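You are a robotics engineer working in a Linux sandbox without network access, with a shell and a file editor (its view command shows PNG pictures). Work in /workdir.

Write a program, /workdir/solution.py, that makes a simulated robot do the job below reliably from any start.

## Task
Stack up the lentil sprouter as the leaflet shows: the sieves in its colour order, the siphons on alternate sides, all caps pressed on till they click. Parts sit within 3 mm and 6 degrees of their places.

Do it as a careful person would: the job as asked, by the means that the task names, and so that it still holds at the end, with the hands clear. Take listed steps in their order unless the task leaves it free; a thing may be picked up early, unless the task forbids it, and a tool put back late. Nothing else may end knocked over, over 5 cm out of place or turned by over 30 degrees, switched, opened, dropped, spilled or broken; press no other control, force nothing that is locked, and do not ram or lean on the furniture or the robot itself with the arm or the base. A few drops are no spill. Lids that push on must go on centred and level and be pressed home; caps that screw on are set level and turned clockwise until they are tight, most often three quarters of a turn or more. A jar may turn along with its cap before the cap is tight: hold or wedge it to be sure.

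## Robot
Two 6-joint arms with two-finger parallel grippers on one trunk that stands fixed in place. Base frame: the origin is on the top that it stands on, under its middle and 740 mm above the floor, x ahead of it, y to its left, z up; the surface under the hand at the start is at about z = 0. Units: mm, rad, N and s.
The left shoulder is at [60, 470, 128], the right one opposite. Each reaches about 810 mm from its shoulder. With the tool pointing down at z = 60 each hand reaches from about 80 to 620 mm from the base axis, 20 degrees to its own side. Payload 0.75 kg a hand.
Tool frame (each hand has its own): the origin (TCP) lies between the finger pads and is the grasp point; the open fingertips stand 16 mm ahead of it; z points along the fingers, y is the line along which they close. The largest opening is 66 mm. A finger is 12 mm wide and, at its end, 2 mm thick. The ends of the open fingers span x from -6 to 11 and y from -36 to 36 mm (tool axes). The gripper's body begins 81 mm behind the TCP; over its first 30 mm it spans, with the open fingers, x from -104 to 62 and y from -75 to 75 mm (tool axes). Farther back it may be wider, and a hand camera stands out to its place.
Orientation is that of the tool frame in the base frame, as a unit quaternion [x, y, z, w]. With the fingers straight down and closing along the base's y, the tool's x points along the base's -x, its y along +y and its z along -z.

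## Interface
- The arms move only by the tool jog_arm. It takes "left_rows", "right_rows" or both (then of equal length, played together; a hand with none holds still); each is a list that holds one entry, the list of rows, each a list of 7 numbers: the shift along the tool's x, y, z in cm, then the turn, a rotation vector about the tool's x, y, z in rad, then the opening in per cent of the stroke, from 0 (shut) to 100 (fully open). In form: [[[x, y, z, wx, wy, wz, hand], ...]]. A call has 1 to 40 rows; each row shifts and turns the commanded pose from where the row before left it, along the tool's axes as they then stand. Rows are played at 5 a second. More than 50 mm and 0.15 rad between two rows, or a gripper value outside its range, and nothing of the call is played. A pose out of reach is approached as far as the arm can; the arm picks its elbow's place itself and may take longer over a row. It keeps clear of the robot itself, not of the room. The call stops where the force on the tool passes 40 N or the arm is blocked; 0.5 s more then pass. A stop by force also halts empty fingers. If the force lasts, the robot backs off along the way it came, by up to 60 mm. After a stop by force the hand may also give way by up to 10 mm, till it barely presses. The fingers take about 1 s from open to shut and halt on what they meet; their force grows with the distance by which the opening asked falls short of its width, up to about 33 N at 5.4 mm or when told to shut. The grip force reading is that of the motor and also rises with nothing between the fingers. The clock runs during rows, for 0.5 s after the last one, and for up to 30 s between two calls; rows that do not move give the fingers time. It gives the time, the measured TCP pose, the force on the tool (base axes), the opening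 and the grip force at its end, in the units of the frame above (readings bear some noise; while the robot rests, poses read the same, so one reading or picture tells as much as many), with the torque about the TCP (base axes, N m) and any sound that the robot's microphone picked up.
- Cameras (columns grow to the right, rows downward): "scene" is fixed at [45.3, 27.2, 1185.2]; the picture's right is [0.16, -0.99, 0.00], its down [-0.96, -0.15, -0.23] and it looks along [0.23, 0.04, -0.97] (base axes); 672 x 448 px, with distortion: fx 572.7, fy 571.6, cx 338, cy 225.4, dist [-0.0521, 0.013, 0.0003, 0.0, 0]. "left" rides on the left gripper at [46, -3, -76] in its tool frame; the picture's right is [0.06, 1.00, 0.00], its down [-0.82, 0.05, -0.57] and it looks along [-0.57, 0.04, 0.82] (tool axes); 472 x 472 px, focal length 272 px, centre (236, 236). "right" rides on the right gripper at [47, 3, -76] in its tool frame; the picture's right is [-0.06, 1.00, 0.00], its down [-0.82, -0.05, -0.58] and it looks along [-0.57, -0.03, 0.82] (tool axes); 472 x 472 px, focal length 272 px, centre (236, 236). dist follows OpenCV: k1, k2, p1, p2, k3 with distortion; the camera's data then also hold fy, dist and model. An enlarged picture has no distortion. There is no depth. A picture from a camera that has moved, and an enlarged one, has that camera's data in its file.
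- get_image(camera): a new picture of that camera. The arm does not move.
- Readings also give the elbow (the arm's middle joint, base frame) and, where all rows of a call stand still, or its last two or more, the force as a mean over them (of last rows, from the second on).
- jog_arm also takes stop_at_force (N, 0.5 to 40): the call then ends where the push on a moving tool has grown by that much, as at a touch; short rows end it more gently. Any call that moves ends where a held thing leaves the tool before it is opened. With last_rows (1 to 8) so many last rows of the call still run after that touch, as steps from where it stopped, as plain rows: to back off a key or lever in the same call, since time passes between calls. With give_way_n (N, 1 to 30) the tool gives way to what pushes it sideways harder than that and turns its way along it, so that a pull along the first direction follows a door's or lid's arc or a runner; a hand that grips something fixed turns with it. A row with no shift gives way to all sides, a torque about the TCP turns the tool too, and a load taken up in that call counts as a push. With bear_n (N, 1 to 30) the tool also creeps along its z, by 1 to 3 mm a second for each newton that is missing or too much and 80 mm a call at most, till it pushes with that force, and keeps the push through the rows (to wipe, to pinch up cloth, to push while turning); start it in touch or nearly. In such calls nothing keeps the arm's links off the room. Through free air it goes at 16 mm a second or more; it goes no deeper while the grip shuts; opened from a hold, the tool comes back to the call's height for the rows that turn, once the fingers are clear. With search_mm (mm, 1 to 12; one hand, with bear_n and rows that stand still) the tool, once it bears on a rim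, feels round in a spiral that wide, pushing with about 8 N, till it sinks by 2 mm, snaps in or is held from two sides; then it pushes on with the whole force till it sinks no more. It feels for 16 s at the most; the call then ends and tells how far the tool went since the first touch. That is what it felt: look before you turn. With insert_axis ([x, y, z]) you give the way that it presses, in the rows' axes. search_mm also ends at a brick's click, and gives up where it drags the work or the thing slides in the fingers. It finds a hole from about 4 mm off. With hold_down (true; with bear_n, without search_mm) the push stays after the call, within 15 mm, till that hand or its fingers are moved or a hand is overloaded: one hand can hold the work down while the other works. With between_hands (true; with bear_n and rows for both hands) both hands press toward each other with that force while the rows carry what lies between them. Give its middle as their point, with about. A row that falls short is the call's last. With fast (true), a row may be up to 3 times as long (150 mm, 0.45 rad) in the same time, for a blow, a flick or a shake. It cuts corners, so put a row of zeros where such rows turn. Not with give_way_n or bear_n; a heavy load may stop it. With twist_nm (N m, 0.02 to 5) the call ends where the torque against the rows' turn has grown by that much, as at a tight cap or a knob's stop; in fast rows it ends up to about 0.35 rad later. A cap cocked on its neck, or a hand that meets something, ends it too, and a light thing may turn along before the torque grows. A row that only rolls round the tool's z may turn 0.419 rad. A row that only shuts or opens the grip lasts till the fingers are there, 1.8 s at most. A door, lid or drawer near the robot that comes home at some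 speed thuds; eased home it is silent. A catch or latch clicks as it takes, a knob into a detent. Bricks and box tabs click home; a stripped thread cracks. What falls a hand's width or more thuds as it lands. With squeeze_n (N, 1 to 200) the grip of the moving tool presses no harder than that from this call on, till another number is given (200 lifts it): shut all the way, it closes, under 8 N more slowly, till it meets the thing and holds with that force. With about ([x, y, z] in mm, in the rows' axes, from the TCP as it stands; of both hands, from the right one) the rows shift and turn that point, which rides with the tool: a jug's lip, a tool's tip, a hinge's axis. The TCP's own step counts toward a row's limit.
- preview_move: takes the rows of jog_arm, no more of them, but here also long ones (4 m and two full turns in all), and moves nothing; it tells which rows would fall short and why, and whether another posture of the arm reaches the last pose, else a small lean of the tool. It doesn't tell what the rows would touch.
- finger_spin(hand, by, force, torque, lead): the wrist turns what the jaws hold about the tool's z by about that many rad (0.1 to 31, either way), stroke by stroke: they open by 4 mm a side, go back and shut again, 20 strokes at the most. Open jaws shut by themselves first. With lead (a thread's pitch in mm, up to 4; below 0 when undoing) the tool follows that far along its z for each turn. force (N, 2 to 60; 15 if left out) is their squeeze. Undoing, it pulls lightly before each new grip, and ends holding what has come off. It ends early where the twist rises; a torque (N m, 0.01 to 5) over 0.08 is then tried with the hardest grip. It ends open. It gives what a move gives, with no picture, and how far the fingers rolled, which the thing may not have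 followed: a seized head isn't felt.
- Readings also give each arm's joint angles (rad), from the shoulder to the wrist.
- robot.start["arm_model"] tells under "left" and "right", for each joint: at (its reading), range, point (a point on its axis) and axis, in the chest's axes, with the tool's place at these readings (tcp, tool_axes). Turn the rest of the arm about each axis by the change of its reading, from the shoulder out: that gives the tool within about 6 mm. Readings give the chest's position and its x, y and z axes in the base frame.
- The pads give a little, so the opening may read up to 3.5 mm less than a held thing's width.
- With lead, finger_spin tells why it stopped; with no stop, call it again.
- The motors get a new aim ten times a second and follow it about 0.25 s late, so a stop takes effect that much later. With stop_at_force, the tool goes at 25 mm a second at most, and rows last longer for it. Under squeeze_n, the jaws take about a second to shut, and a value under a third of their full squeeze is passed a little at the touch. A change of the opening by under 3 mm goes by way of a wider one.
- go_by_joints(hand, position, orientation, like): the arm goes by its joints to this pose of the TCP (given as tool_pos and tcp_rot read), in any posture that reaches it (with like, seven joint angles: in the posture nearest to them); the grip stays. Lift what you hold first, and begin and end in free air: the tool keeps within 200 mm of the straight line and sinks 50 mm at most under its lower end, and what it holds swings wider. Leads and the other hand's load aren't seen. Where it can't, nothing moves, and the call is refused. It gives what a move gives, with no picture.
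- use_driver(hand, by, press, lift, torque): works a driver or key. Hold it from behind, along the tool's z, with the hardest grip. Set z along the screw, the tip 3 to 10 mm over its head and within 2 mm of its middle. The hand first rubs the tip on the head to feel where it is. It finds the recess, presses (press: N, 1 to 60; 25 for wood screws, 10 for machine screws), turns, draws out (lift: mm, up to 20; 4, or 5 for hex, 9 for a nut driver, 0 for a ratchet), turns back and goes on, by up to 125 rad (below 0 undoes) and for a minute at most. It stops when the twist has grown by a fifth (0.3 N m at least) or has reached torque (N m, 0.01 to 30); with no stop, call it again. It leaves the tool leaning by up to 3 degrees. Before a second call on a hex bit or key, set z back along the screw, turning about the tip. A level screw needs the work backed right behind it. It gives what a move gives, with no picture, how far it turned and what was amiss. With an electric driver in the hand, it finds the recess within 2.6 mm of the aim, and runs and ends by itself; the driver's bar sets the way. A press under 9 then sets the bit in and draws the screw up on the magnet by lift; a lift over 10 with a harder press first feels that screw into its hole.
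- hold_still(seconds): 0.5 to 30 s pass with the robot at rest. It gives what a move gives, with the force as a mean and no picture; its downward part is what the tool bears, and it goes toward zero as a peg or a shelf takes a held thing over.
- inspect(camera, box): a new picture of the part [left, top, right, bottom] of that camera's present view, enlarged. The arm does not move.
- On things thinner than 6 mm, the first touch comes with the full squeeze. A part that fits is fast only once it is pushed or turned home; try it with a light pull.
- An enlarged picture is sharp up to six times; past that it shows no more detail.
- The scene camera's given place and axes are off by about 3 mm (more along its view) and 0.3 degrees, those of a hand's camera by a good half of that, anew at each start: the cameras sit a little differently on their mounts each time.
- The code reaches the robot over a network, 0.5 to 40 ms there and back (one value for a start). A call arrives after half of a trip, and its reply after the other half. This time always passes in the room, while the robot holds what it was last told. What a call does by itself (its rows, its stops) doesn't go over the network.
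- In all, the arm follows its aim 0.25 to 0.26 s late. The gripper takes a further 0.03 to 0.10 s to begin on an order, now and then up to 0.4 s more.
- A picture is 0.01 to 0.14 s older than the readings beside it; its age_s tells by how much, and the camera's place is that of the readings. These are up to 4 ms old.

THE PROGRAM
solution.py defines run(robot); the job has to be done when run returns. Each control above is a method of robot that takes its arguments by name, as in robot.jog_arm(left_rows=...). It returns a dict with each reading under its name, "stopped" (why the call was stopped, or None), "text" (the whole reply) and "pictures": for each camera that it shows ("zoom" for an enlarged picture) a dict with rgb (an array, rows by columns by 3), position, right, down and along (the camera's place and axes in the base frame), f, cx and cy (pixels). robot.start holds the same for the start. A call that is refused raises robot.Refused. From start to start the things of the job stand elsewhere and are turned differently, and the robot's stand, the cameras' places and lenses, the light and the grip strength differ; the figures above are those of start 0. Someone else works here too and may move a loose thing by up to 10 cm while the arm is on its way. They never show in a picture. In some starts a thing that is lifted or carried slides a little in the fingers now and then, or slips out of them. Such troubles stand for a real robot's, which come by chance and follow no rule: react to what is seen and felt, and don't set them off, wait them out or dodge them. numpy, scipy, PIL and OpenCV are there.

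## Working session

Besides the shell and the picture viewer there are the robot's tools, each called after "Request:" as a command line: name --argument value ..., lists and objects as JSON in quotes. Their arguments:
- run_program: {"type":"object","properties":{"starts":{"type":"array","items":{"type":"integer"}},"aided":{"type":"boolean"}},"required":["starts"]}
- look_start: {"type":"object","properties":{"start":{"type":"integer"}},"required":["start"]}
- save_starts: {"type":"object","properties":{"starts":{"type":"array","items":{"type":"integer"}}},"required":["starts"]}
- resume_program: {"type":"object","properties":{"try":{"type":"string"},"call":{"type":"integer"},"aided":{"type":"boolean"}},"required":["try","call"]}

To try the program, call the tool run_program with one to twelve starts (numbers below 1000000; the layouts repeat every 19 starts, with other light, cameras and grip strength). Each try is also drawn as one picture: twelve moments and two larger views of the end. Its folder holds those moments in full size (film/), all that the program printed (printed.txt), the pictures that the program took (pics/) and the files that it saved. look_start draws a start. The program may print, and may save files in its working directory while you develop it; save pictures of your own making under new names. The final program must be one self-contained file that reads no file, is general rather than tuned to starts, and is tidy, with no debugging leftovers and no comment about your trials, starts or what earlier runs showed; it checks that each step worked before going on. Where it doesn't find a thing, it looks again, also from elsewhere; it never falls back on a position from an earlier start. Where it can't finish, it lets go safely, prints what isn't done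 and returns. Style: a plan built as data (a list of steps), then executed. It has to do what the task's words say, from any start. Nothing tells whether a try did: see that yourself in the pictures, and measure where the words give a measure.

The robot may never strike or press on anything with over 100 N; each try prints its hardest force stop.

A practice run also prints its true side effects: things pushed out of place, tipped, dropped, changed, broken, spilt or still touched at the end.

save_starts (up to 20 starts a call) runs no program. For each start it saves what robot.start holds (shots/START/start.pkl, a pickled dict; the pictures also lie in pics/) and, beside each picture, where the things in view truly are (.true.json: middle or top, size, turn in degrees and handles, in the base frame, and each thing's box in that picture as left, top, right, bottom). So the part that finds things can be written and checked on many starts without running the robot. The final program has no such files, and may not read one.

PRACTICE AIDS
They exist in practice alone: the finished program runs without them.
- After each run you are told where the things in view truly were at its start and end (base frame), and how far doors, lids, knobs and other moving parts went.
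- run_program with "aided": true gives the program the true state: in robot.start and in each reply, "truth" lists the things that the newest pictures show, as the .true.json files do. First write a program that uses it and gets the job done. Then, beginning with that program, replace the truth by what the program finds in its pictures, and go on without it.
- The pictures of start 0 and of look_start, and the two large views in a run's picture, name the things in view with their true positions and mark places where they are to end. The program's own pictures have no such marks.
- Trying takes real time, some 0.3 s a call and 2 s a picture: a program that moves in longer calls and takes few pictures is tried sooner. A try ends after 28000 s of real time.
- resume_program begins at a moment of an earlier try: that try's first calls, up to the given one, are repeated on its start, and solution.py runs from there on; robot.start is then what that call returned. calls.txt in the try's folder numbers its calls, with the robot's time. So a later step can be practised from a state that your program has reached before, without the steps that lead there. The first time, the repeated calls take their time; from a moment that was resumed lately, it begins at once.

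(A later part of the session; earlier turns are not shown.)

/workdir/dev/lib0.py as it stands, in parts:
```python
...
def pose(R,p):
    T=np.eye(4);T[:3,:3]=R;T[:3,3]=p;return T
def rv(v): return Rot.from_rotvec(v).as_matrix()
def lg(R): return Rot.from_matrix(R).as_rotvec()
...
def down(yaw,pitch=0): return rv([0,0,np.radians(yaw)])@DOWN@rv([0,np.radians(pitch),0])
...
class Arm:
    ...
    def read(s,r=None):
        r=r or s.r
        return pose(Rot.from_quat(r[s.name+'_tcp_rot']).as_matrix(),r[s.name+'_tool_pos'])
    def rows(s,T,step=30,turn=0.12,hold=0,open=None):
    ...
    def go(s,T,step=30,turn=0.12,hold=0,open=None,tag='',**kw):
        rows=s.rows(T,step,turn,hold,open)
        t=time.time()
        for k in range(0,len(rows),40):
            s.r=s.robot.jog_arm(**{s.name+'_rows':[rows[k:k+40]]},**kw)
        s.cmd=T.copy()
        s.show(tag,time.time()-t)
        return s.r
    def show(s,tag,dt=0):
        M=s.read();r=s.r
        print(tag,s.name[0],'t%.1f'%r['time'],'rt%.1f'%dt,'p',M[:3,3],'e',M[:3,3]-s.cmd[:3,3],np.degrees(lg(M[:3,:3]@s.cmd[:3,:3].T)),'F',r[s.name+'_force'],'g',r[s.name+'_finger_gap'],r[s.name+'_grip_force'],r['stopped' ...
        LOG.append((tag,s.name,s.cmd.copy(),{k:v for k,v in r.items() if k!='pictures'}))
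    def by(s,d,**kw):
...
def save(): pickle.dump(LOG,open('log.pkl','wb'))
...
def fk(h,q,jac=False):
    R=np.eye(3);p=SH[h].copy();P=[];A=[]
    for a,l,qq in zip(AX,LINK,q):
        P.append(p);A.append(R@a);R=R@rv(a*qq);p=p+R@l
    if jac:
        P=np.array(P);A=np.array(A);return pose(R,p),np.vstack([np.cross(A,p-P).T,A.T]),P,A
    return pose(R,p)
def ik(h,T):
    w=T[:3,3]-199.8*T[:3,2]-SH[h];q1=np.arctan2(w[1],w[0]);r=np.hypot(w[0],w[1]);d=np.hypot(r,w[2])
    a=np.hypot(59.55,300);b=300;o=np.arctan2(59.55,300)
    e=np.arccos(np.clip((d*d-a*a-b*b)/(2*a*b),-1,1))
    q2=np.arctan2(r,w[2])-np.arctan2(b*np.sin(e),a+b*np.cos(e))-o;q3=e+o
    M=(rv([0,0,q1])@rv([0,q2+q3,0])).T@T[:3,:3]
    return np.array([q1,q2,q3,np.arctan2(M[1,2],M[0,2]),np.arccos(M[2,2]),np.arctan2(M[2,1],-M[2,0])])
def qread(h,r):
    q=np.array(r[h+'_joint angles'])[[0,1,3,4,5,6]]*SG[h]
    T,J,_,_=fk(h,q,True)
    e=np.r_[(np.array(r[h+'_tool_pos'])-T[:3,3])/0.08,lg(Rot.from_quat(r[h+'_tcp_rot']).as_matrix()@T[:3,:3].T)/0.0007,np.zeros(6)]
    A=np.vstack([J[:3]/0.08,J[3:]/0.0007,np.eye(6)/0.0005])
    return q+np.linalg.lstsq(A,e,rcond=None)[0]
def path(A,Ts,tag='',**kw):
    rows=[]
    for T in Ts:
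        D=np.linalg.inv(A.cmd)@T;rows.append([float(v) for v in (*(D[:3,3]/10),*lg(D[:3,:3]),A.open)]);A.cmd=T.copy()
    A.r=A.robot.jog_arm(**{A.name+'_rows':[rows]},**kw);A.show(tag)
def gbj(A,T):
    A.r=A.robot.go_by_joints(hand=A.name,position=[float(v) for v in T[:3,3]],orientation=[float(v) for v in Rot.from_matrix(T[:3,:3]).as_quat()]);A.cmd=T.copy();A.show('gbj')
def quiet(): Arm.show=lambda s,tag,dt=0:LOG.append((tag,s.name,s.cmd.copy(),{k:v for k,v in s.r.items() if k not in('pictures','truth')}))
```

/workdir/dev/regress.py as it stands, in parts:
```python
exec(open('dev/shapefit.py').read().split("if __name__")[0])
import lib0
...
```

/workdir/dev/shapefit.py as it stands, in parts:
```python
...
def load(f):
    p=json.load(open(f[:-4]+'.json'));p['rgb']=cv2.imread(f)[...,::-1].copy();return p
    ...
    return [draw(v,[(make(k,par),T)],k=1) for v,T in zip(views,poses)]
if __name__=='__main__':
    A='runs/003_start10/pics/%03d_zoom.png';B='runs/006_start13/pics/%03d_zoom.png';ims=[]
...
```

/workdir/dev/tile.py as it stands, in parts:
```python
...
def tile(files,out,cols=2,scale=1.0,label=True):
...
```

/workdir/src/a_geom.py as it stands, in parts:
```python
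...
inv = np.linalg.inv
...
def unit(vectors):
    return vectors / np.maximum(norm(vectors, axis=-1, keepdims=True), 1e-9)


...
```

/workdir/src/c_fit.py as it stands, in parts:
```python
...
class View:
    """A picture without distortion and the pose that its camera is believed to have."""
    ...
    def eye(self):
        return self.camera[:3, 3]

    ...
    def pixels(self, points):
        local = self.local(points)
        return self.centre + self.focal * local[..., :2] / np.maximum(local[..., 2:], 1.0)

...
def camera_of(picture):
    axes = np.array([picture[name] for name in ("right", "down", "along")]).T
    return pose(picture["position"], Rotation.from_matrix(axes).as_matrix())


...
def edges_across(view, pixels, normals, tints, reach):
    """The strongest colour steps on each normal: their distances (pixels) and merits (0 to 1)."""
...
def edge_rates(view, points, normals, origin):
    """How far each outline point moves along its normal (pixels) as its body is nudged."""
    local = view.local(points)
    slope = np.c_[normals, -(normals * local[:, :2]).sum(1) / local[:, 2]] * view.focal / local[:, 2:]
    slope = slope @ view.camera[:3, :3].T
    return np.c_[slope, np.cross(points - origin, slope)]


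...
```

```bash
cd /workdir; cat > dev/stiff.py <<'E'
import sys;sys.path.insert(0,'dev')
from lib0 import *
for run,sel in (('009_start0',None),('008_start10',1),('008_start0',1),('007_start3',1)):
  Lg=[l for l in pickle.load(open(f'runs/{run}/log.pkl','rb')) if isinstance(l,tuple) and l[0][0]=='j']
  if sel: Lg=Lg[156:]
  for mode in ('pinv6','inv3','wrist3'):
    X=[];Y=[]
    for tag,h,cmd,r in Lg:
        q=qread(h,r);T,J,P,A=fk(h,q,True);Jp=J[:3]/1000
        if mode=='wrist3': Jp=np.cross(A,P[4]-P).T/1000
        if mode!='pinv6': Jp[:,3:]=0
        X.append(np.linalg.pinv(Jp.T)*(q-ik(h,cmd)));Y.append(r[h+'_force'])
    X=np.array(X);Y=np.array(Y);X=(X[3:]-X[:-3]).reshape(-1,6);Y=(Y[3:]-Y[:-3]).ravel()
    c=np.linalg.lstsq(X,Y,rcond=None)[0];print(run,mode,c,Y.std().round(2),(Y-X@c).std().round(2))
E
python3 dev/stiff.py
cat > dev/finger.py <<'E'
exec(open('dev/shapefit.py').read().split("if __name__")[0])
from scipy.optimize import least_squares
obs=[]
def segs(p):
    x1,x2,z,sb,sx,sy,th=p
    return [((x1-1,0,z),(x2+1,0,z),(0,-1,0)),((x2-1.5*sb,0,z-1.5),(x2-30*sb,0,z-30),(0,-1,0)),((x1+1*sx,th+1*sy,z-1),(x1+25*sx,th+25*sy,z-25),(1,0,0))]
def pts(p,gap):
    P=[];T=[];O=[]
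    for s in (1,-1):
        for a,b,o in segs(p):
            a,b=[(np.array(v)+[0,gap/2,0])*[1,s,1] for v in (a,b)]
            for t in np.linspace(0,1,12): P.append(a+t*(b-a));T.append(unit(b-a));O.append(np.array(o)*[1,s,1])
    return np.array(P),np.array(T),np.array(O)
for f in sorted(glob.glob('shots/*/start.pkl')):
    s=pickle.load(open(f,'rb'))
    for h in ('left','right'):
        tool=pose(s[h+'_tool_pos'],Rotation.from_quat(s[h+'_tcp_rot']).as_matrix());p=s['pictures'][h]
        obs.append((View(p,inv(tool)@camera_of(p)),s[h+'_finger_gap'],h))
for h in ('left','right'):
    C=np.array([o[0].camera for o in obs if o[2]==h]);np.set_printoptions(precision=4);print(C.mean(0)[:3],C.std(0)[:3].max(0))
np.set_printoptions(precision=3)
p=np.array([6,-6,16,.6,.15,.3,2.]);D=np.zeros((len(obs),3))
for wd in (9,7,5,3,2,1,1):
    H=np.zeros((7+D.size,)*2);g=np.zeros(len(H));rs=[]
    for i,(v,gap,h) in enumerate(obs):
        P,T,O=pts(p,gap);P=P+D[i];u=v.pixels(P);N=unit(v.pixels(P+.1*T)-u)[:,::-1]*(1,-1);N*=np.sign((N*(v.pixels(P+.1*O)-u)).sum(1))[:,None]
        pl,me=edges_across(v,u,N,-np.ones((len(P),3))/1.7,2*wd+1);lk=me**3*np.exp(-.5*(pl/wd)**2);ch=lk.argmax(1);w=lk.max(1);d=pl[np.arange(len(P)),ch]
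        R=edge_rates(v,P,N,np.zeros(3))[:,:3];J=np.zeros((len(P),len(H)));J[:,7+3*i:10+3*i]=R
        for j in range(7): J[:,j]=(R*(pts(p+np.eye(7)[j]*.01,gap)[0]+D[i]-P)).sum(1)/.01
        H+=J.T@(J*w[:,None]);g+=J.T@(w*d);rs.append(d)
    H[7:,7:]+=np.eye(D.size)*.02;g[7:]-=.02*D.ravel();x=np.linalg.solve(H+1e-3*np.eye(len(H)),g);p+=x[:7];D+=x[7:].reshape(-1,3)
print(p,np.median(np.abs(rs)),D.std(0),(D@obs[0][0].camera[:3,:3]).std(0),D[0::2].mean(0),D[1::2].mean(0));print(np.median(rs,0).round(1)[:36])
E
python3 dev/finger.py
```

```text
[[  0.0601  -0.8167  -0.5739  45.8936]
 [  0.9982   0.0493   0.0343  -2.8662]
 [  0.0003  -0.5749   0.8182 -76.3463]] [0.0011 0.0012 0.001  1.1883]
[[ -0.0598  -0.8168  -0.5738  46.2499]
 [  0.9982  -0.0488  -0.0346   2.832 ]
 [  0.0003  -0.5748   0.8183 -75.9514]] [0.0011 0.001  0.001  0.3294]
[-6.052 -1.99  15.479  0.17   1.391 -3.632 49.796] 0.3247779719531536 [1.571 1.24  1.87 ] [1.222 1.118 2.182] [-0.239 -0.439  0.204] [ 0.231 -0.049 -0.205]
[-2.8 -2.4 -2.2 -1.8 -1.4 -0.9 -0.6 -0.3 -0.   0.   0.1  0.1  0.1  0.1  0.  -0.  -0.   0.  -0.  -0.1 -0.1 -0.1  0.   0.   1.7  1.8  1.8  1.2  0.6 -0.1 -0.9  0.   0.   0.   0.   0. ]Traceback (most recent call last):
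  File "/workdir/dev/stiff.py", line 4, in <module>
    Lg=[l for l in pickle.load(open(f'runs/{run}/log.pkl','rb')) if isinstance(l,tuple) and l[0][0]=='j']
                                                                                            ~~~~^^^
IndexError: string index out of range
```

Request:
save_starts --starts '[19,20,21,22,23,24,25,26,27,28,29,30,31,32,33,34,35,36,37]'

```text
shots/19: start.pkl, 
shots/20: start.pkl, pics/000_scene.true.json, pics/000_right.true.json, pics/000_left.true.json
shots/21: start.pkl, pics/000_scene.true.json, pics/000_right.true.json, pics/000_left.true.json
shots/22: start.pkl, pics/000_scene.true.json, pics/000_right.true.json, pics/000_left.true.json
shots/23: start.pkl, pics/000_scene.true.json, pics/000_right.true.json, pics/000_left.true.json
shots/24: start.pkl, 
shots/25: start.pkl, 
shots/26: start.pkl, pics/000_scene.true.json, pics/000_right.true.json, pics/000_left.true.json
shots/27: start.pkl, pics/000_scene.true.json, pics/000_right.true.json, pics/000_left.true.json
shots/28: start.pkl, pics/000_scene.true.json, pics/000_right.true.json, pics/000_left.true.json
shots/29: start.pkl, pics/000_scene.true.json, pics/000_right.true.json, pics/000_left.true.json
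shots/30: start.pkl, 
shots/31: start.pkl, 
shots/32: start.pkl, 
shots/33: start.pkl, 
shots/34: start.pkl, 
shots/35: start.pkl, 
shots/36: start.pkl, pics/000_scene.true.json, pics/000_right.true.json, pics/000_left.true.json
shots/37: start.pkl, pics/000_scene.true.json, pics/000_right.true.json, pics/000_left.true.json
```

```bash
cd /workdir; python3 dev/finger.py | tail -2; python3 - <<'E'
import pickle,json,glob
for i in (1,20,10,29):
    s=pickle.load(open(f'shots/{i}/start.pkl','rb'));print(i,s['pictures']['scene']['position'],s['pictures']['scene']['f'],s['left_tool_pos'],[(t['centre'][:2],t['yaw']) for t in json.load(open(f'shots/{i}/pics/000_scene.true.json'))['things'][:3]])
for f in sorted(glob.glob('shots/*/pics/000_scene.true.json')):
    if int(f.split('/')[1])<19: print(f.split('/')[1],[(t['centre'][:2],t['yaw'],t['tilt']) for t in json.load(open(f))['things'] if t['name'][-3:] in('pan','nel','lid')])
E
```

```text
[-10.606  -1.942  14.845   0.17    1.605  -4.243  64.545] 0.29493768885731697 [1.443 1.262 1.797] [1.253 1.198 1.974] [-0.178 -0.37  -0.038] [ 0.171 -0.054  0.037]
[ 0.   0.   0.   0.  -2.7 -2.4 -1.8 -1.1 -0.5  0.2  0.6  0.8  0.1  0.   0.   0.   0.  -0.   0.  -0.  -0.   0.   0.  -0.1  0.   0.9  1.8  1.7  1.3  0.5 -0.4 -1.4  0.   0.   0.   0. ]
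1 [ -405.9 -1154.9  1194.3] 572.7 [295.1, 389.1, 324.0] [([358.0, 35.0], -90.0), ([151.0, -112.0], -78.0), ([420.0, 303.0], -113.0)]
20 [-9.000e-01 -4.702e+02  9.574e+02] 463.0 [320.8, 312.6, 286.0] [([358.0, 35.0], -90.0), ([151.0, -112.0], -78.0), ([420.0, 303.0], -113.0)]
10 [  37.2   81.2 1133.7] 572.7 [413.1, 349.5, 244.5] [([393.0, 70.0], -90.0), ([124.0, -102.0], -51.0), ([138.0, 208.0], -104.0)]
29 [  45.4   64.3 1137.2] 572.7 [309.4, 282.2, 327.3] [([393.0, 70.0], -90.0), ([124.0, -102.0], -51.0), ([137.0, 208.0], -104.0)]
1 [([358.0, 35.0], -90.0, 0), ([497.0, -348.0], -69.0, 0), ([207.0, 13.0], -85.0, 180)]
10 [([393.0, 70.0], -90.0, 0), ([560.0, -268.0], 142.0, 0), ([243.0, -13.0], -104.0, 180)]
17 [([393.0, -1.0], -90.0, 0), ([605.0, -313.0], 54.0, 0), ([253.0, -13.0], -68.0, 180)]
18 [([393.0, -1.0], -90.0, 0), ([632.0, -380.0], 116.0, 0), ([281.0, -72.0], -96.0, 180)]
2 [([393.0, -1.0], -90.0, 0), ([522.0, -439.0], 59.0, 0), ([229.0, -10.0], -71.0, 180)]
3 [([393.0, 70.0], -90.0, 0), ([545.0, -233.0], -81.0, 0), ([238.0, 19.0], -121.0, 180)]
4 [([393.0, 70.0], -90.0, 0), ([553.0, -338.0], 117.0, 0), ([249.0, 26.0], -71.0, 180)]
7 [([393.0, -1.0], -90.0, 0), ([596.0, -368.0], -150.0, 0), ([268.0, -21.0], -90.0, 180)]
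8 [([393.0, 70.0], -90.0, 0), ([579.0, -343.0], -92.0, 0), ([238.0, 54.0], -108.0, 180)]
9 [([370.0, 30.0], -74.0, 0), ([604.0, -421.0], 124.0, 0), ([249.0, -10.0], -93.0, 180)]
```

```bash
cd /workdir; sed -i "s/l\[0\]\[0\]=='j'/l[0][:1]=='j'/" dev/stiff.py; python3 dev/stiff.py
cat > dev/finger2.py <<'E'
exec(open('dev/shapefit.py').read().split("if __name__")[0])
from scipy.optimize import least_squares
Lg=pickle.load(open('runs/004_start10/log.pkl','rb'))
V=[]
for n,l in zip((55,60,62),(Lg[-5],Lg[-3],Lg[-2])):
    r=l[3];p=load('runs/004_start10/pics/%03d_right.png'%n);tool=pose(r['right_tool_pos'],Rotation.from_quat(r['right_tcp_rot']).as_matrix())
    V.append((View(p,inv(tool)@camera_of(p)),r['right_finger_gap']))
ims=[]
for v,g in V[:3:2]:
    k=4;im=cv2.resize((255*(v.rgb[...,::-1]/255)**.45).astype(np.uint8),None,fx=k,fy=k,interpolation=cv2.INTER_CUBIC)
    for s in (1,-1):
        for a,b in (((6,0,16),(-6,0,16)),((6,2,16),(6+.16*40,2+.3*40,-24)),((6,0,16),(6+.16*40,0,-24)),((-6,0,16),(-6-.35*40,0,-24))):
            P=(np.linspace(a,b,9)+[0,g/2,0])*[1,s,1]
            for u in v.pixels(P): cv2.circle(im,tuple(np.round((u+.5)*k-.5).astype(int)),2,(255,0,255),-1)
    ims.append(im[150*k:330*k,:330*k])
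tile(ims,'view/a.png',1)
E
python3 dev/finger2.py
```

```text
009_start0 pinv6 [ 34.58  86.68 269.73  25.37 278.1    0.  ] 5.08 4.53
009_start0 inv3 [ 29.27 103.16  73.47   0.     0.     0.  ] 5.08 4.77
009_start0 wrist3 [ 29.94 112.91  46.6    0.     0.     0.  ] 5.08 4.61
008_start10 pinv6 [ 72.46  73.03 265.05  67.2  120.96  -0.  ] 2.42 2.02
008_start10 inv3 [ 35.95  48.51 113.59   0.     0.     0.  ] 2.42 2.19
008_start10 wrist3 [ 49.22  72.83 118.08   0.     0.     0.  ] 2.42 2.07
008_start0 pinv6 [ 36.05  71.96 250.16  70.59 102.47  -0.  ] 2.43 2.13
008_start0 inv3 [ 19.14  48.68 116.99   0.     0.     0.  ] 2.43 2.23
008_start0 wrist3 [ 26.99  79.11 104.63   0.     0.     0.  ] 2.43 2.17
007_start3 pinv6 [-13.37 -13.21  -9.69   8.35  22.1    0.  ] 2.97 2.9
007_start3 inv3 [  1.88 -45.4   -0.88   0.     0.     0.  ] 2.97 2.91
007_start3 wrist3 [   2.81 -143.03   31.16    0.      0.      0.  ] 2.97 2.67
```

View /workdir/view/a.png

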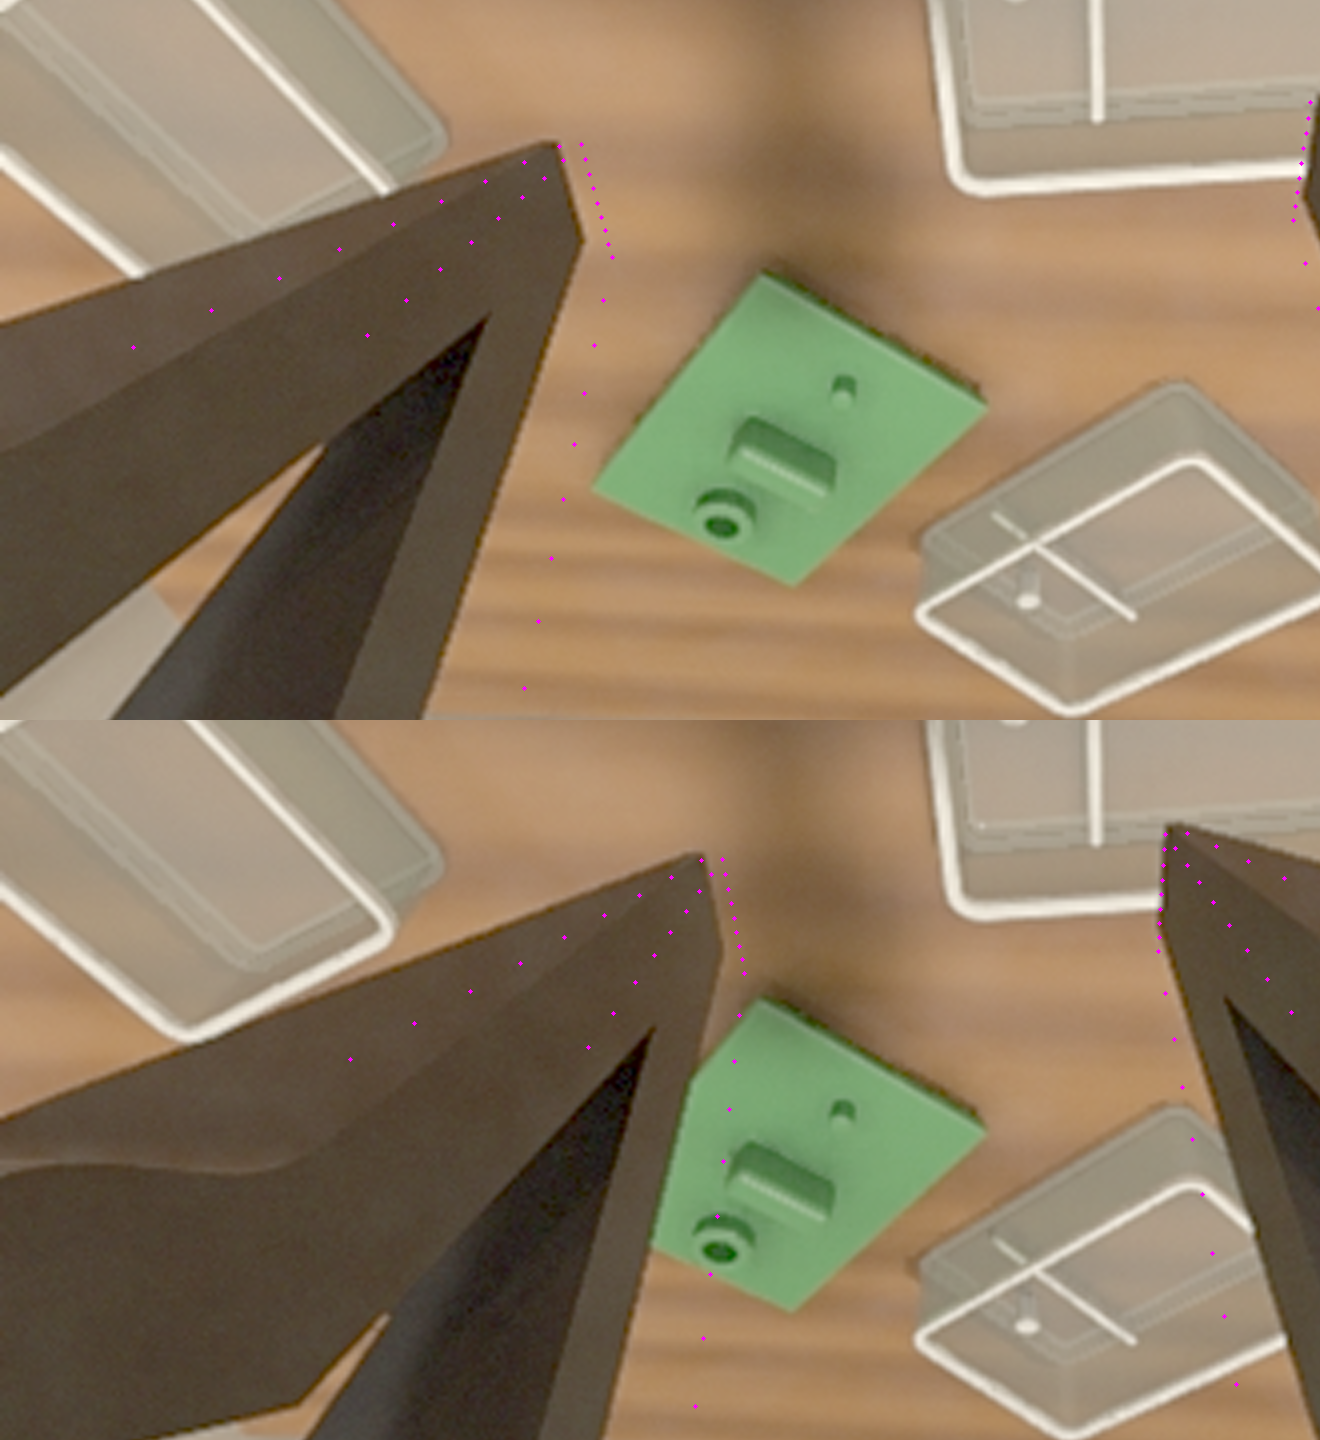

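```bash
cd /workdir; python3 - <<'E'
s=open('dev/finger.py').read()
s=s.replace("x1,x2,z,sb,sx,sy,th=p","x1,x2,z,sb,sx,sy,by=p;th=1.5").replace("(x2-1.5*sb,0,z-1.5),(x2-30*sb,0,z-30)","(x2-1.5*sb,1.5*by,z-1.5),(x2-36*sb,36*by,z-36)")
s=s.replace("p=np.array([6,-6,16,.6,.15,.3,2.]);D=np.zeros((len(obs),3))","""p=np.array([6,-5,16,.35,.28,.3,.07]);D=np.zeros((len(obs),3));ids=list(range(len(obs)))
Lg=pickle.load(open('runs/004_start10/log.pkl','rb'));k10=2*sorted(glob.glob('shots/*/start.pkl')).index('shots/10/start.pkl')+1
for n,l in list(zip((60,62),(Lg[-3],Lg[-2])))*5:
    r=l[3];pp=load('runs/004_start10/pics/%03d_right.png'%n);obs.append((View(pp,obs[k10][0].camera),r['right_finger_gap'],'right'));ids.append(k10)""")
s=s.replace("for i,(v,gap,h) in enumerate(obs):","for i,(v,gap,h) in zip(ids,obs):").replace("(9,7,5,3,2,1,1)","(6,5,4,3,2,1,1)").replace("1e-3*np.eye","1*np.eye")
open('dev/finger.py','w').write(s)
E
python3 dev/finger.py | tail -2
```

```text
[ 7.969 -1.898 15.81   0.361  0.19   0.477  0.1  ] 0.15890688076615334 [1.458 1.247 1.931] [1.241 1.244 2.078] [-0.137 -0.228  0.   ] [ 0.254 -0.153 -0.004]
[-0.1 -0.   0.   0.   0.   0.   0.   0.   0.   0.   0.1  0.1  0.   0.   0.   0.   0.   0.   0.   0.1  0.   0.  -0.   0.   0.1  0.   0.   0.1  0.1  0.1  0.1  0.1  0.1  0.   0.   0.1]
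```

```bash
cd /workdir; cat > dev/e5.py <<'E'
def run(robot):
    quiet();R=Arm(robot,'right');A=Arm(robot,'left');rng=np.random.default_rng(1);h='left'
    R.go(pose(down(0),[330,-470,280]))
    T0=pose(down(0),[330,470,200]);gbj(A,T0);q0=ik(h,T0)
    def probe(tag):
        E=[]
        for i in range(2):
            path(A,[fk(h,q0+np.array([.02,-.06,-.05,.03,.04,.04])*k) for k in (.5,1,1,.75,.5,.3,.15,.05,0,0)],tag);D=np.linalg.inv(T0)@A.read();E.append(np.r_[D[:3,3],1000*lg(D[:3,:3])])
        print(tag,np.mean(E,0).round(1))
    probe('ref')
    for s,w in ((.04,.00004),(.07,.0002),(.24,.0007),(.62,.0013)):
        gbj(A,T0)
        for i in range(3):
            path(A,[A.cmd@pose(rv([0,0,w*k]),[0,s*k,0]) for k in range(1,41)]);A.go(T0)
        probe(f'rows {s} {w}')
    for s,w in ((.04,.0004),(.3,.0015)):
        gbj(A,T0)
        for i in range(30): path(A,[A.cmd@pose(rv([0,0,w]),[0,s,0])])
        A.go(T0);probe(f'calls {s} {w}')
    gbj(A,T0)
    for i in range(3): path(A,[A.cmd@pose(rv([0,0,.1*k]),[0,20*k,0]) for k in range(1,5)]);A.go(pose(A.cmd[:3,:3],T0[:3,3]));A.go(T0)
    probe('mixed')
    save()
E
cat dev/lib0.py dev/e5.py > solution.py; python3 - <<'E'
import sys,glob;sys.path.insert(0,'dev')
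from lib0 import *
Lg=pickle.load(open('runs/009_start0/log.pkl','rb'));np.set_printoptions(precision=1)
for t in ('j4','j1'):
  D=[(ik(n,cmd),qread(n,r),r) for tag,n,cmd,r in Lg if tag==t]
  for c,q,r in D: print(1000*(c-D[0][0])[int(t[1])].round(4),1000*(q-D[0][1]),r['left_force'],r['left_ft_torque'])
E
```

```text
0.0 [0. 0. 0. 0. 0. 0.] [3.5, -4.2, 0.1] [-0.12, -0.16, 0.01]
1.5 [-0.3 -0.1  0.1 -0.1  0.1 -0.1] [7.6, -7.2, 1.5] [-0.04, -0.1, 0.01]
3.0 [-0.4 -0.1  0.4 -0.1  0.2 -0.1] [7.0, -7.0, 0.4] [-0.02, -0.09, -0.04]
4.5 [-0.1 -0.1  0.6 -0.9  0.6  0. ] [6.3, -6.3, 2.3] [-0.04, -0.08, -0.03]
6.0 [-0.8 -0.9  1.7 -0.7  9.9 -0.2] [-0.5, 0.7, -3.2] [-0.21, -0.26, -0.06]
7.5 [-0.8 -0.5  0.4 -0.7 11.9 -0.2] [0.0, 0.2, -2.5] [-0.17, -0.21, -0.01]
9.0 [-0.8 -0.7  0.3 -0.7 12.  -0.2] [1.1, -0.1, -2.7] [-0.16, -0.19, -0.01]
10.5 [-0.8 -0.8  0.2 -0.7 12.  -0.2] [3.9, -5.0, 0.3] [-0.08, -0.16, -0.02]
12.0 [-0.9 -0.9  0.3 -0.7 12.1 -0.3] [7.0, -8.0, 2.0] [-0.03, -0.06, 0.0]
13.5 [-0.8 -1.4  6.  -0.6 11.9 -0.3] [8.4, -9.5, 2.7] [0.09, 0.07, -0.04]
15.0 [-0.9 -2.   7.  -0.6 11.6 -0.3] [4.2, -4.7, -1.0] [-0.1, -0.1, 0.0]
16.5 [-0.9 -2.   7.  -0.6 11.6 -0.3] [3.5, -5.5, 0.4] [-0.14, -0.11, -0.04]
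18.0 [-0.9 -2.1  6.8 -0.6 13.2 -0.3] [2.8, -3.2, -0.7] [-0.22, -0.2, -0.02]
19.5 [-0.5 -2.3 -0.3 -2.2 32.4 -0.1] [-6.0, 5.6, -4.5] [-0.16, -0.25, 0.02]
0.0 [0. 0. 0. 0. 0. 0.] [-4.0, 5.7, -1.2] [-0.08, -0.21, 0.01]
1.5 [-1.7 -0.2  0.5  0.6  0.1  0.3] [-2.6, 2.5, 1.2] [0.06, 0.12, 0.01]
3.0 [-2.9  0.2  0.6  1.3  0.1 -0.1] [-0.5, 0.6, 2.5] [0.17, 0.25, -0.01]
4.5 [-2.9  0.5  0.7  1.3 -0.  -0.1] [-0.6, 0.0, 3.2] [0.13, 0.24, 0.02]
6.0 [-3.7  1.2  0.3  1.7 -3.8  0.2] [1.6, -1.4, 4.3] [0.15, 0.26, 0.02]
7.5 [-3.4  8.5  0.   1.  -3.8  0.3] [-5.7, 6.3, -0.8] [-0.21, -0.21, 0.04]
9.0 [-3.9 10.8  0.6  0.9 -3.5  0.2] [-6.0, 7.1, -1.5] [-0.18, -0.15, -0.01]
10.5 [-3.9 11.   0.7  0.9 -3.6  0.2] [-5.1, 6.6, -1.8] [-0.16, -0.16, -0.01]
12.0 [-4.  11.6  0.1  0.9 -3.4  0.1] [-4.7, 4.8, 0.4] [0.04, -0.01, -0.01]
13.5 [-4.5 12.2  0.2  1.2 -3.7 -0. ] [-1.4, 1.5, 1.9] [0.19, 0.13, -0.01]
15.0 [-4.5 18.1  0.2  0.8  1.4 -0. ] [-7.9, 9.5, -3.4] [-0.18, -0.12, 0.0]
16.5 [-4.9 19.2 -0.3  1.3  2.9 -0.2] [-7.3, 9.2, -2.8] [-0.21, -0.21, 0.01]
18.0 [-4.9 19.9 -1.5  1.3  3.3 -0.2] [-4.7, 5.4, 0.0] [0.01, 0.03, -0.05]
19.5 [-5.  20.1 -1.5  1.3  3.1 -0.2] [0.3, 1.0, 3.0] [0.22, 0.2, 0.0]
```

Request:
run_program --starts '[0]' --aided true

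```text
start 0: the program ran to its end; ended at 220 s after 120 calls; force stops 0; side effects: none; picture: runs/011_start0/film.png
truly, at the start (base frame, mm): 
truly, at the end (base frame, mm): 
ref [ 0.5  1.4 -0.2 -2.   0.   3. ]
rows 0.04 4e-05 [ 0.8 -3.8 -1.5  0.  -1.  -6. ]
rows 0.07 0.0002 [ 0.9  4.6 -0.4 -2.   1.  -4. ]
rows 0.24 0.0007 [ 0.2 -4.8  0.2 -2.   2.  -1. ]
rows 0.62 0.0013 [-2.2 -1.3 -0.4 -2.   1.  -9. ]
calls 0.04 0.0004 [ 1.2  0.2 -0.7 -3.   2.   3. ]
calls 0.3 0.0015 [ 0.3  0.4 -1.4 -1.  -0.   3. ]
mixed [ 0.8  0.1 -0.8  1.   1.  -1. ]
```

```bash
cd /workdir && ls . src dev runs && wc -l src/* dev/*.py && cat src/a_geom.py src/b_shape.py
```

```text
.:
dev
pics
runs
shots
solution.py
src
start0
view

dev:
007_start3.pkl
008_start10.pkl
e1.py
e2.py
e3.py
e4.py
e5.py
finger.py
finger2.py
kin1.py
kin2.py
kin3.py
kin4.py
kin5.py
lib0.py
mont.py
plot.py
regress.py
shapefit.py
stiff.py
tile.py
truepose.py

runs:
001_start0
003_start10
004_start10
005_start13
006_start13
007_start10
007_start3
008_start0
008_start10
009_start0
011_start0

src:
a_geom.py
b_shape.py
c_fit.py
   80 src/a_geom.py
  101 src/b_shape.py
  149 src/c_fit.py
   21 dev/e1.py
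   29 dev/e2.py
   36 dev/e3.py
   24 dev/e4.py
   23 dev/e5.py
   35 dev/finger.py
   16 dev/finger2.py
   15 dev/kin1.py
   25 dev/kin2.py
   19 dev/kin3.py
   19 dev/kin4.py
    9 dev/kin5.py
   90 dev/lib0.py
   12 dev/mont.py
   16 dev/plot.py
   25 dev/regress.py
   67 dev/shapefit.py
   14 dev/stiff.py
   15 dev/tile.py
   41 dev/truepose.py
  881 total
import itertools
from dataclasses import dataclass, field

import cv2
import numpy as np
from scipy.spatial.transform import Rotation

# ---------------------------------------------------------------- poses (mm, rad)

UP = np.array([0.0, 0.0, 1.0])
DEG = np.pi / 180
norm = np.linalg.norm
inv = np.linalg.inv


def rot(vector):
    return cv2.Rodrigues(np.asarray(vector, float))[0]


def rotvec(matrix):
    return Rotation.from_matrix(matrix[:3, :3]).as_rotvec()


def pose(place=(0, 0, 0), turn=None):
    result = np.eye(4)
    result[:3, 3] = place
    if turn is not None:
        result[:3, :3] = turn
    return result


def flat(x, y, z=0.0, yaw=0.0):
    return pose((x, y, z), rot(UP * yaw))


def shifted(frame, by):
    return pose(by) @ frame


def apply(frame, points):
    return np.asarray(points, float) @ frame[:3, :3].T + frame[:3, 3]


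def yaw_of(frame):
    return np.arctan2(frame[1, 0], frame[0, 0])


def tilt_of(frame):
    return np.arccos(np.clip(frame[2, 2], -1, 1))


def wrap(angle, period=2 * np.pi):
    return (angle + period / 2) % period - period / 2


def unit(vectors):
    return vectors / np.maximum(norm(vectors, axis=-1, keepdims=True), 1e-9)


def nudged(frame, step):
    """The frame shifted by step[:3] and turned about its own origin by step[3:]."""
    return pose(frame[:3, 3] + step[:3], rot(step[3:]) @ frame[:3, :3])


def offset(frame, origin):
    """The step that nudges origin onto frame."""
    return np.r_[frame[:3, 3] - origin[:3, 3], rotvec(frame[:3, :3] @ origin[:3, :3].T)]


def skew(v):
    return np.array([[0, -v[2], v[1]], [v[2], 0, -v[0]], [-v[1], v[0], 0.0]])


def lever(arm):
    """Carries a small step of a rigid body to a point that lies arm further on."""
    result = np.eye(6)
    result[:3, 3:] = -skew(arm)
    return result


# ---------------------------------------------------------------- shapes of the parts

class Solid:
    """A convex profile of (radius, height) points swept round a rectangle or a point."""

    def __init__(self, profile, core=(0, 0), x=0.0):
        self.profile = np.array(profile, float)
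        self.core = np.array(core, float)
        self.centre = np.array([x, 0.0])
        sides = unit(np.roll(self.profile, -1, 0) - self.profile)
        self.normals = np.c_[sides[:, 1], -sides[:, 0]]
        self.limits = (self.normals * self.profile).sum(1)
        self.rings = [np.vstack(columns) for columns in zip(*[
            self.ring(i) for i, (radius, _) in enumerate(self.profile) if radius > FILLED])]

    def ring(self, index):
        """Points along one edge, their tangents and the normals of the two faces there."""
        radius, height = self.profile[index]
        places, outward = [], []
        for quarter, signs in enumerate(QUARTERS):
            out = np.array([np.cos(quarter * np.pi / 2), np.sin(quarter * np.pi / 2)])
            reach = self.core[1 - quarter % 2] + min(radius, 0)
            for along in spaced(-reach, reach, 2.5):
                places.append(out * (self.core + radius) + along * np.array([-out[1], out[0]]))
                outward.append(out)
            for angle in spaced(0, np.pi / 2, 1.5 / max(radius, 0.1)) + quarter * np.pi / 2:
                outward.append(np.array([np.cos(angle), np.sin(angle)]))
                places.append(self.core * signs + radius * outward[-1])
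        outward, ones = np.array(outward), np.ones(len(places))
        faces = [np.c_[outward * n[0], ones * n[1]] for n in self.normals[[index - 1, index]]]
        return (np.c_[places + self.centre, ones * height],
                np.c_[-outward[:, 1], outward[:, 0], 0 * ones], *faces)

    def outline(self, eye):
        """Points, tangents and outward normals of the contour as seen from eye."""
        points, tangents, before, after = self.rings
        rays = eye - points
        turning = (rays * before).sum(1) * (rays * after).sum(1) < 0
        pieces = [(points[turning], tangents[turning], (before + after)[turning])]
        for low, high, normal in zip(self.profile, np.roll(self.profile, -1, 0), self.normals):
            if abs(normal[0]) < 0.3 or min(low[0], high[0]) <= 0 or norm(high - low) < 2.5:
                continue
            for signs, side in itertools.product(QUARTERS, (1, -1)):
                corner = self.centre + self.core * signs
                toward = eye[:2] - corner
                cosine = (low[0] - normal[1] * (eye[2] - low[1]) / normal[0]) / norm(toward)
                angle = np.arctan2(toward[1], toward[0]) + side * np.arccos(np.clip(cosine, -1, 1))
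                out = np.array([np.cos(angle), np.sin(angle)])
                if abs(cosine) < 1 and (out * signs > 0).all():
                    a, b = (np.r_[corner + out * end[0], end[1]] for end in (low, high))
                    shares = spaced(0, 1, 1.5 / norm(b - a))[:, None]
                    pieces.append((a + shares * (b - a), unit(b - a) + 0 * shares,
                                   np.r_[out * normal[0], normal[1]] + 0 * shares))
        return [np.vstack(columns) for columns in zip(*pieces)]

    def distance(self, points):
        """About how far points lie outside the solid; below zero inside."""
        dx = np.abs(points[..., 0] - self.centre[0]) - self.core[0]
        dy = np.abs(points[..., 1]) - self.core[1]
        radius = np.hypot(np.maximum(dx, 0), np.maximum(dy, 0)) + np.minimum(np.maximum(dx, dy), 0)
        return np.max([radius * n[0] + points[..., 2] * n[1] - limit
                       for n, limit in zip(self.normals, self.limits)], axis=0)

    def hides(self, points, eye, margin):
        """Which points lie behind the solid, grown by margin, as seen from eye."""
        rays = unit(eye - points)
        rays[np.abs(rays) < 1e-6] = 1e-6
        wide = self.core + self.profile[:, 0].max()
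        low = np.r_[self.centre - wide, self.profile[:, 1].min()] - max(margin, 0)
        high = np.r_[self.centre + wide, self.profile[:, 1].max()] + max(margin, 0)
        a, b = (low - points) / rays, (high - points) / rays
        enter, leave = np.maximum(np.minimum(a, b).max(1), 0), np.maximum(a, b).min(1)
        crossing = np.flatnonzero(leave > enter)
        lengths = np.linspace(enter[crossing], leave[crossing], 32)[..., None]
        hidden = np.zeros(len(points), bool)
        hidden[crossing] = (self.distance(points[crossing] + lengths * rays[crossing]) < margin).any(0)
        return hidden


QUARTERS = np.array([(1, 1), (-1, 1), (-1, -1), (1, -1)])
FILLED = -100.0


def spaced(low, high, step):
    count = int(round((high - low) / step))
    return low + (np.arange(count) + 0.5) * (high - low) / max(count, 1)


def block(length, width, corner, bottom, top, bevel=0.0, wall=None, x=0.0):
    """A box with round corners; with wall, only a frame of that thickness."""
    inner = FILLED if wall is None else corner - wall
    profile = [(inner, bottom), (corner, bottom), (corner, top - bevel)]
    profile += [(corner - bevel, top)] if bevel else []
    profile += [(inner + bevel, top), (inner, top - bevel)] if wall and bevel else [(inner, top)]
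    return Solid(profile, (length / 2 - corner, width / 2 - corner), x)


def post(width, bottom, top, bevel=0.0, wall=None, x=0.0):
    return block(width, width, width / 2, bottom, top, bevel, wall, x)
```

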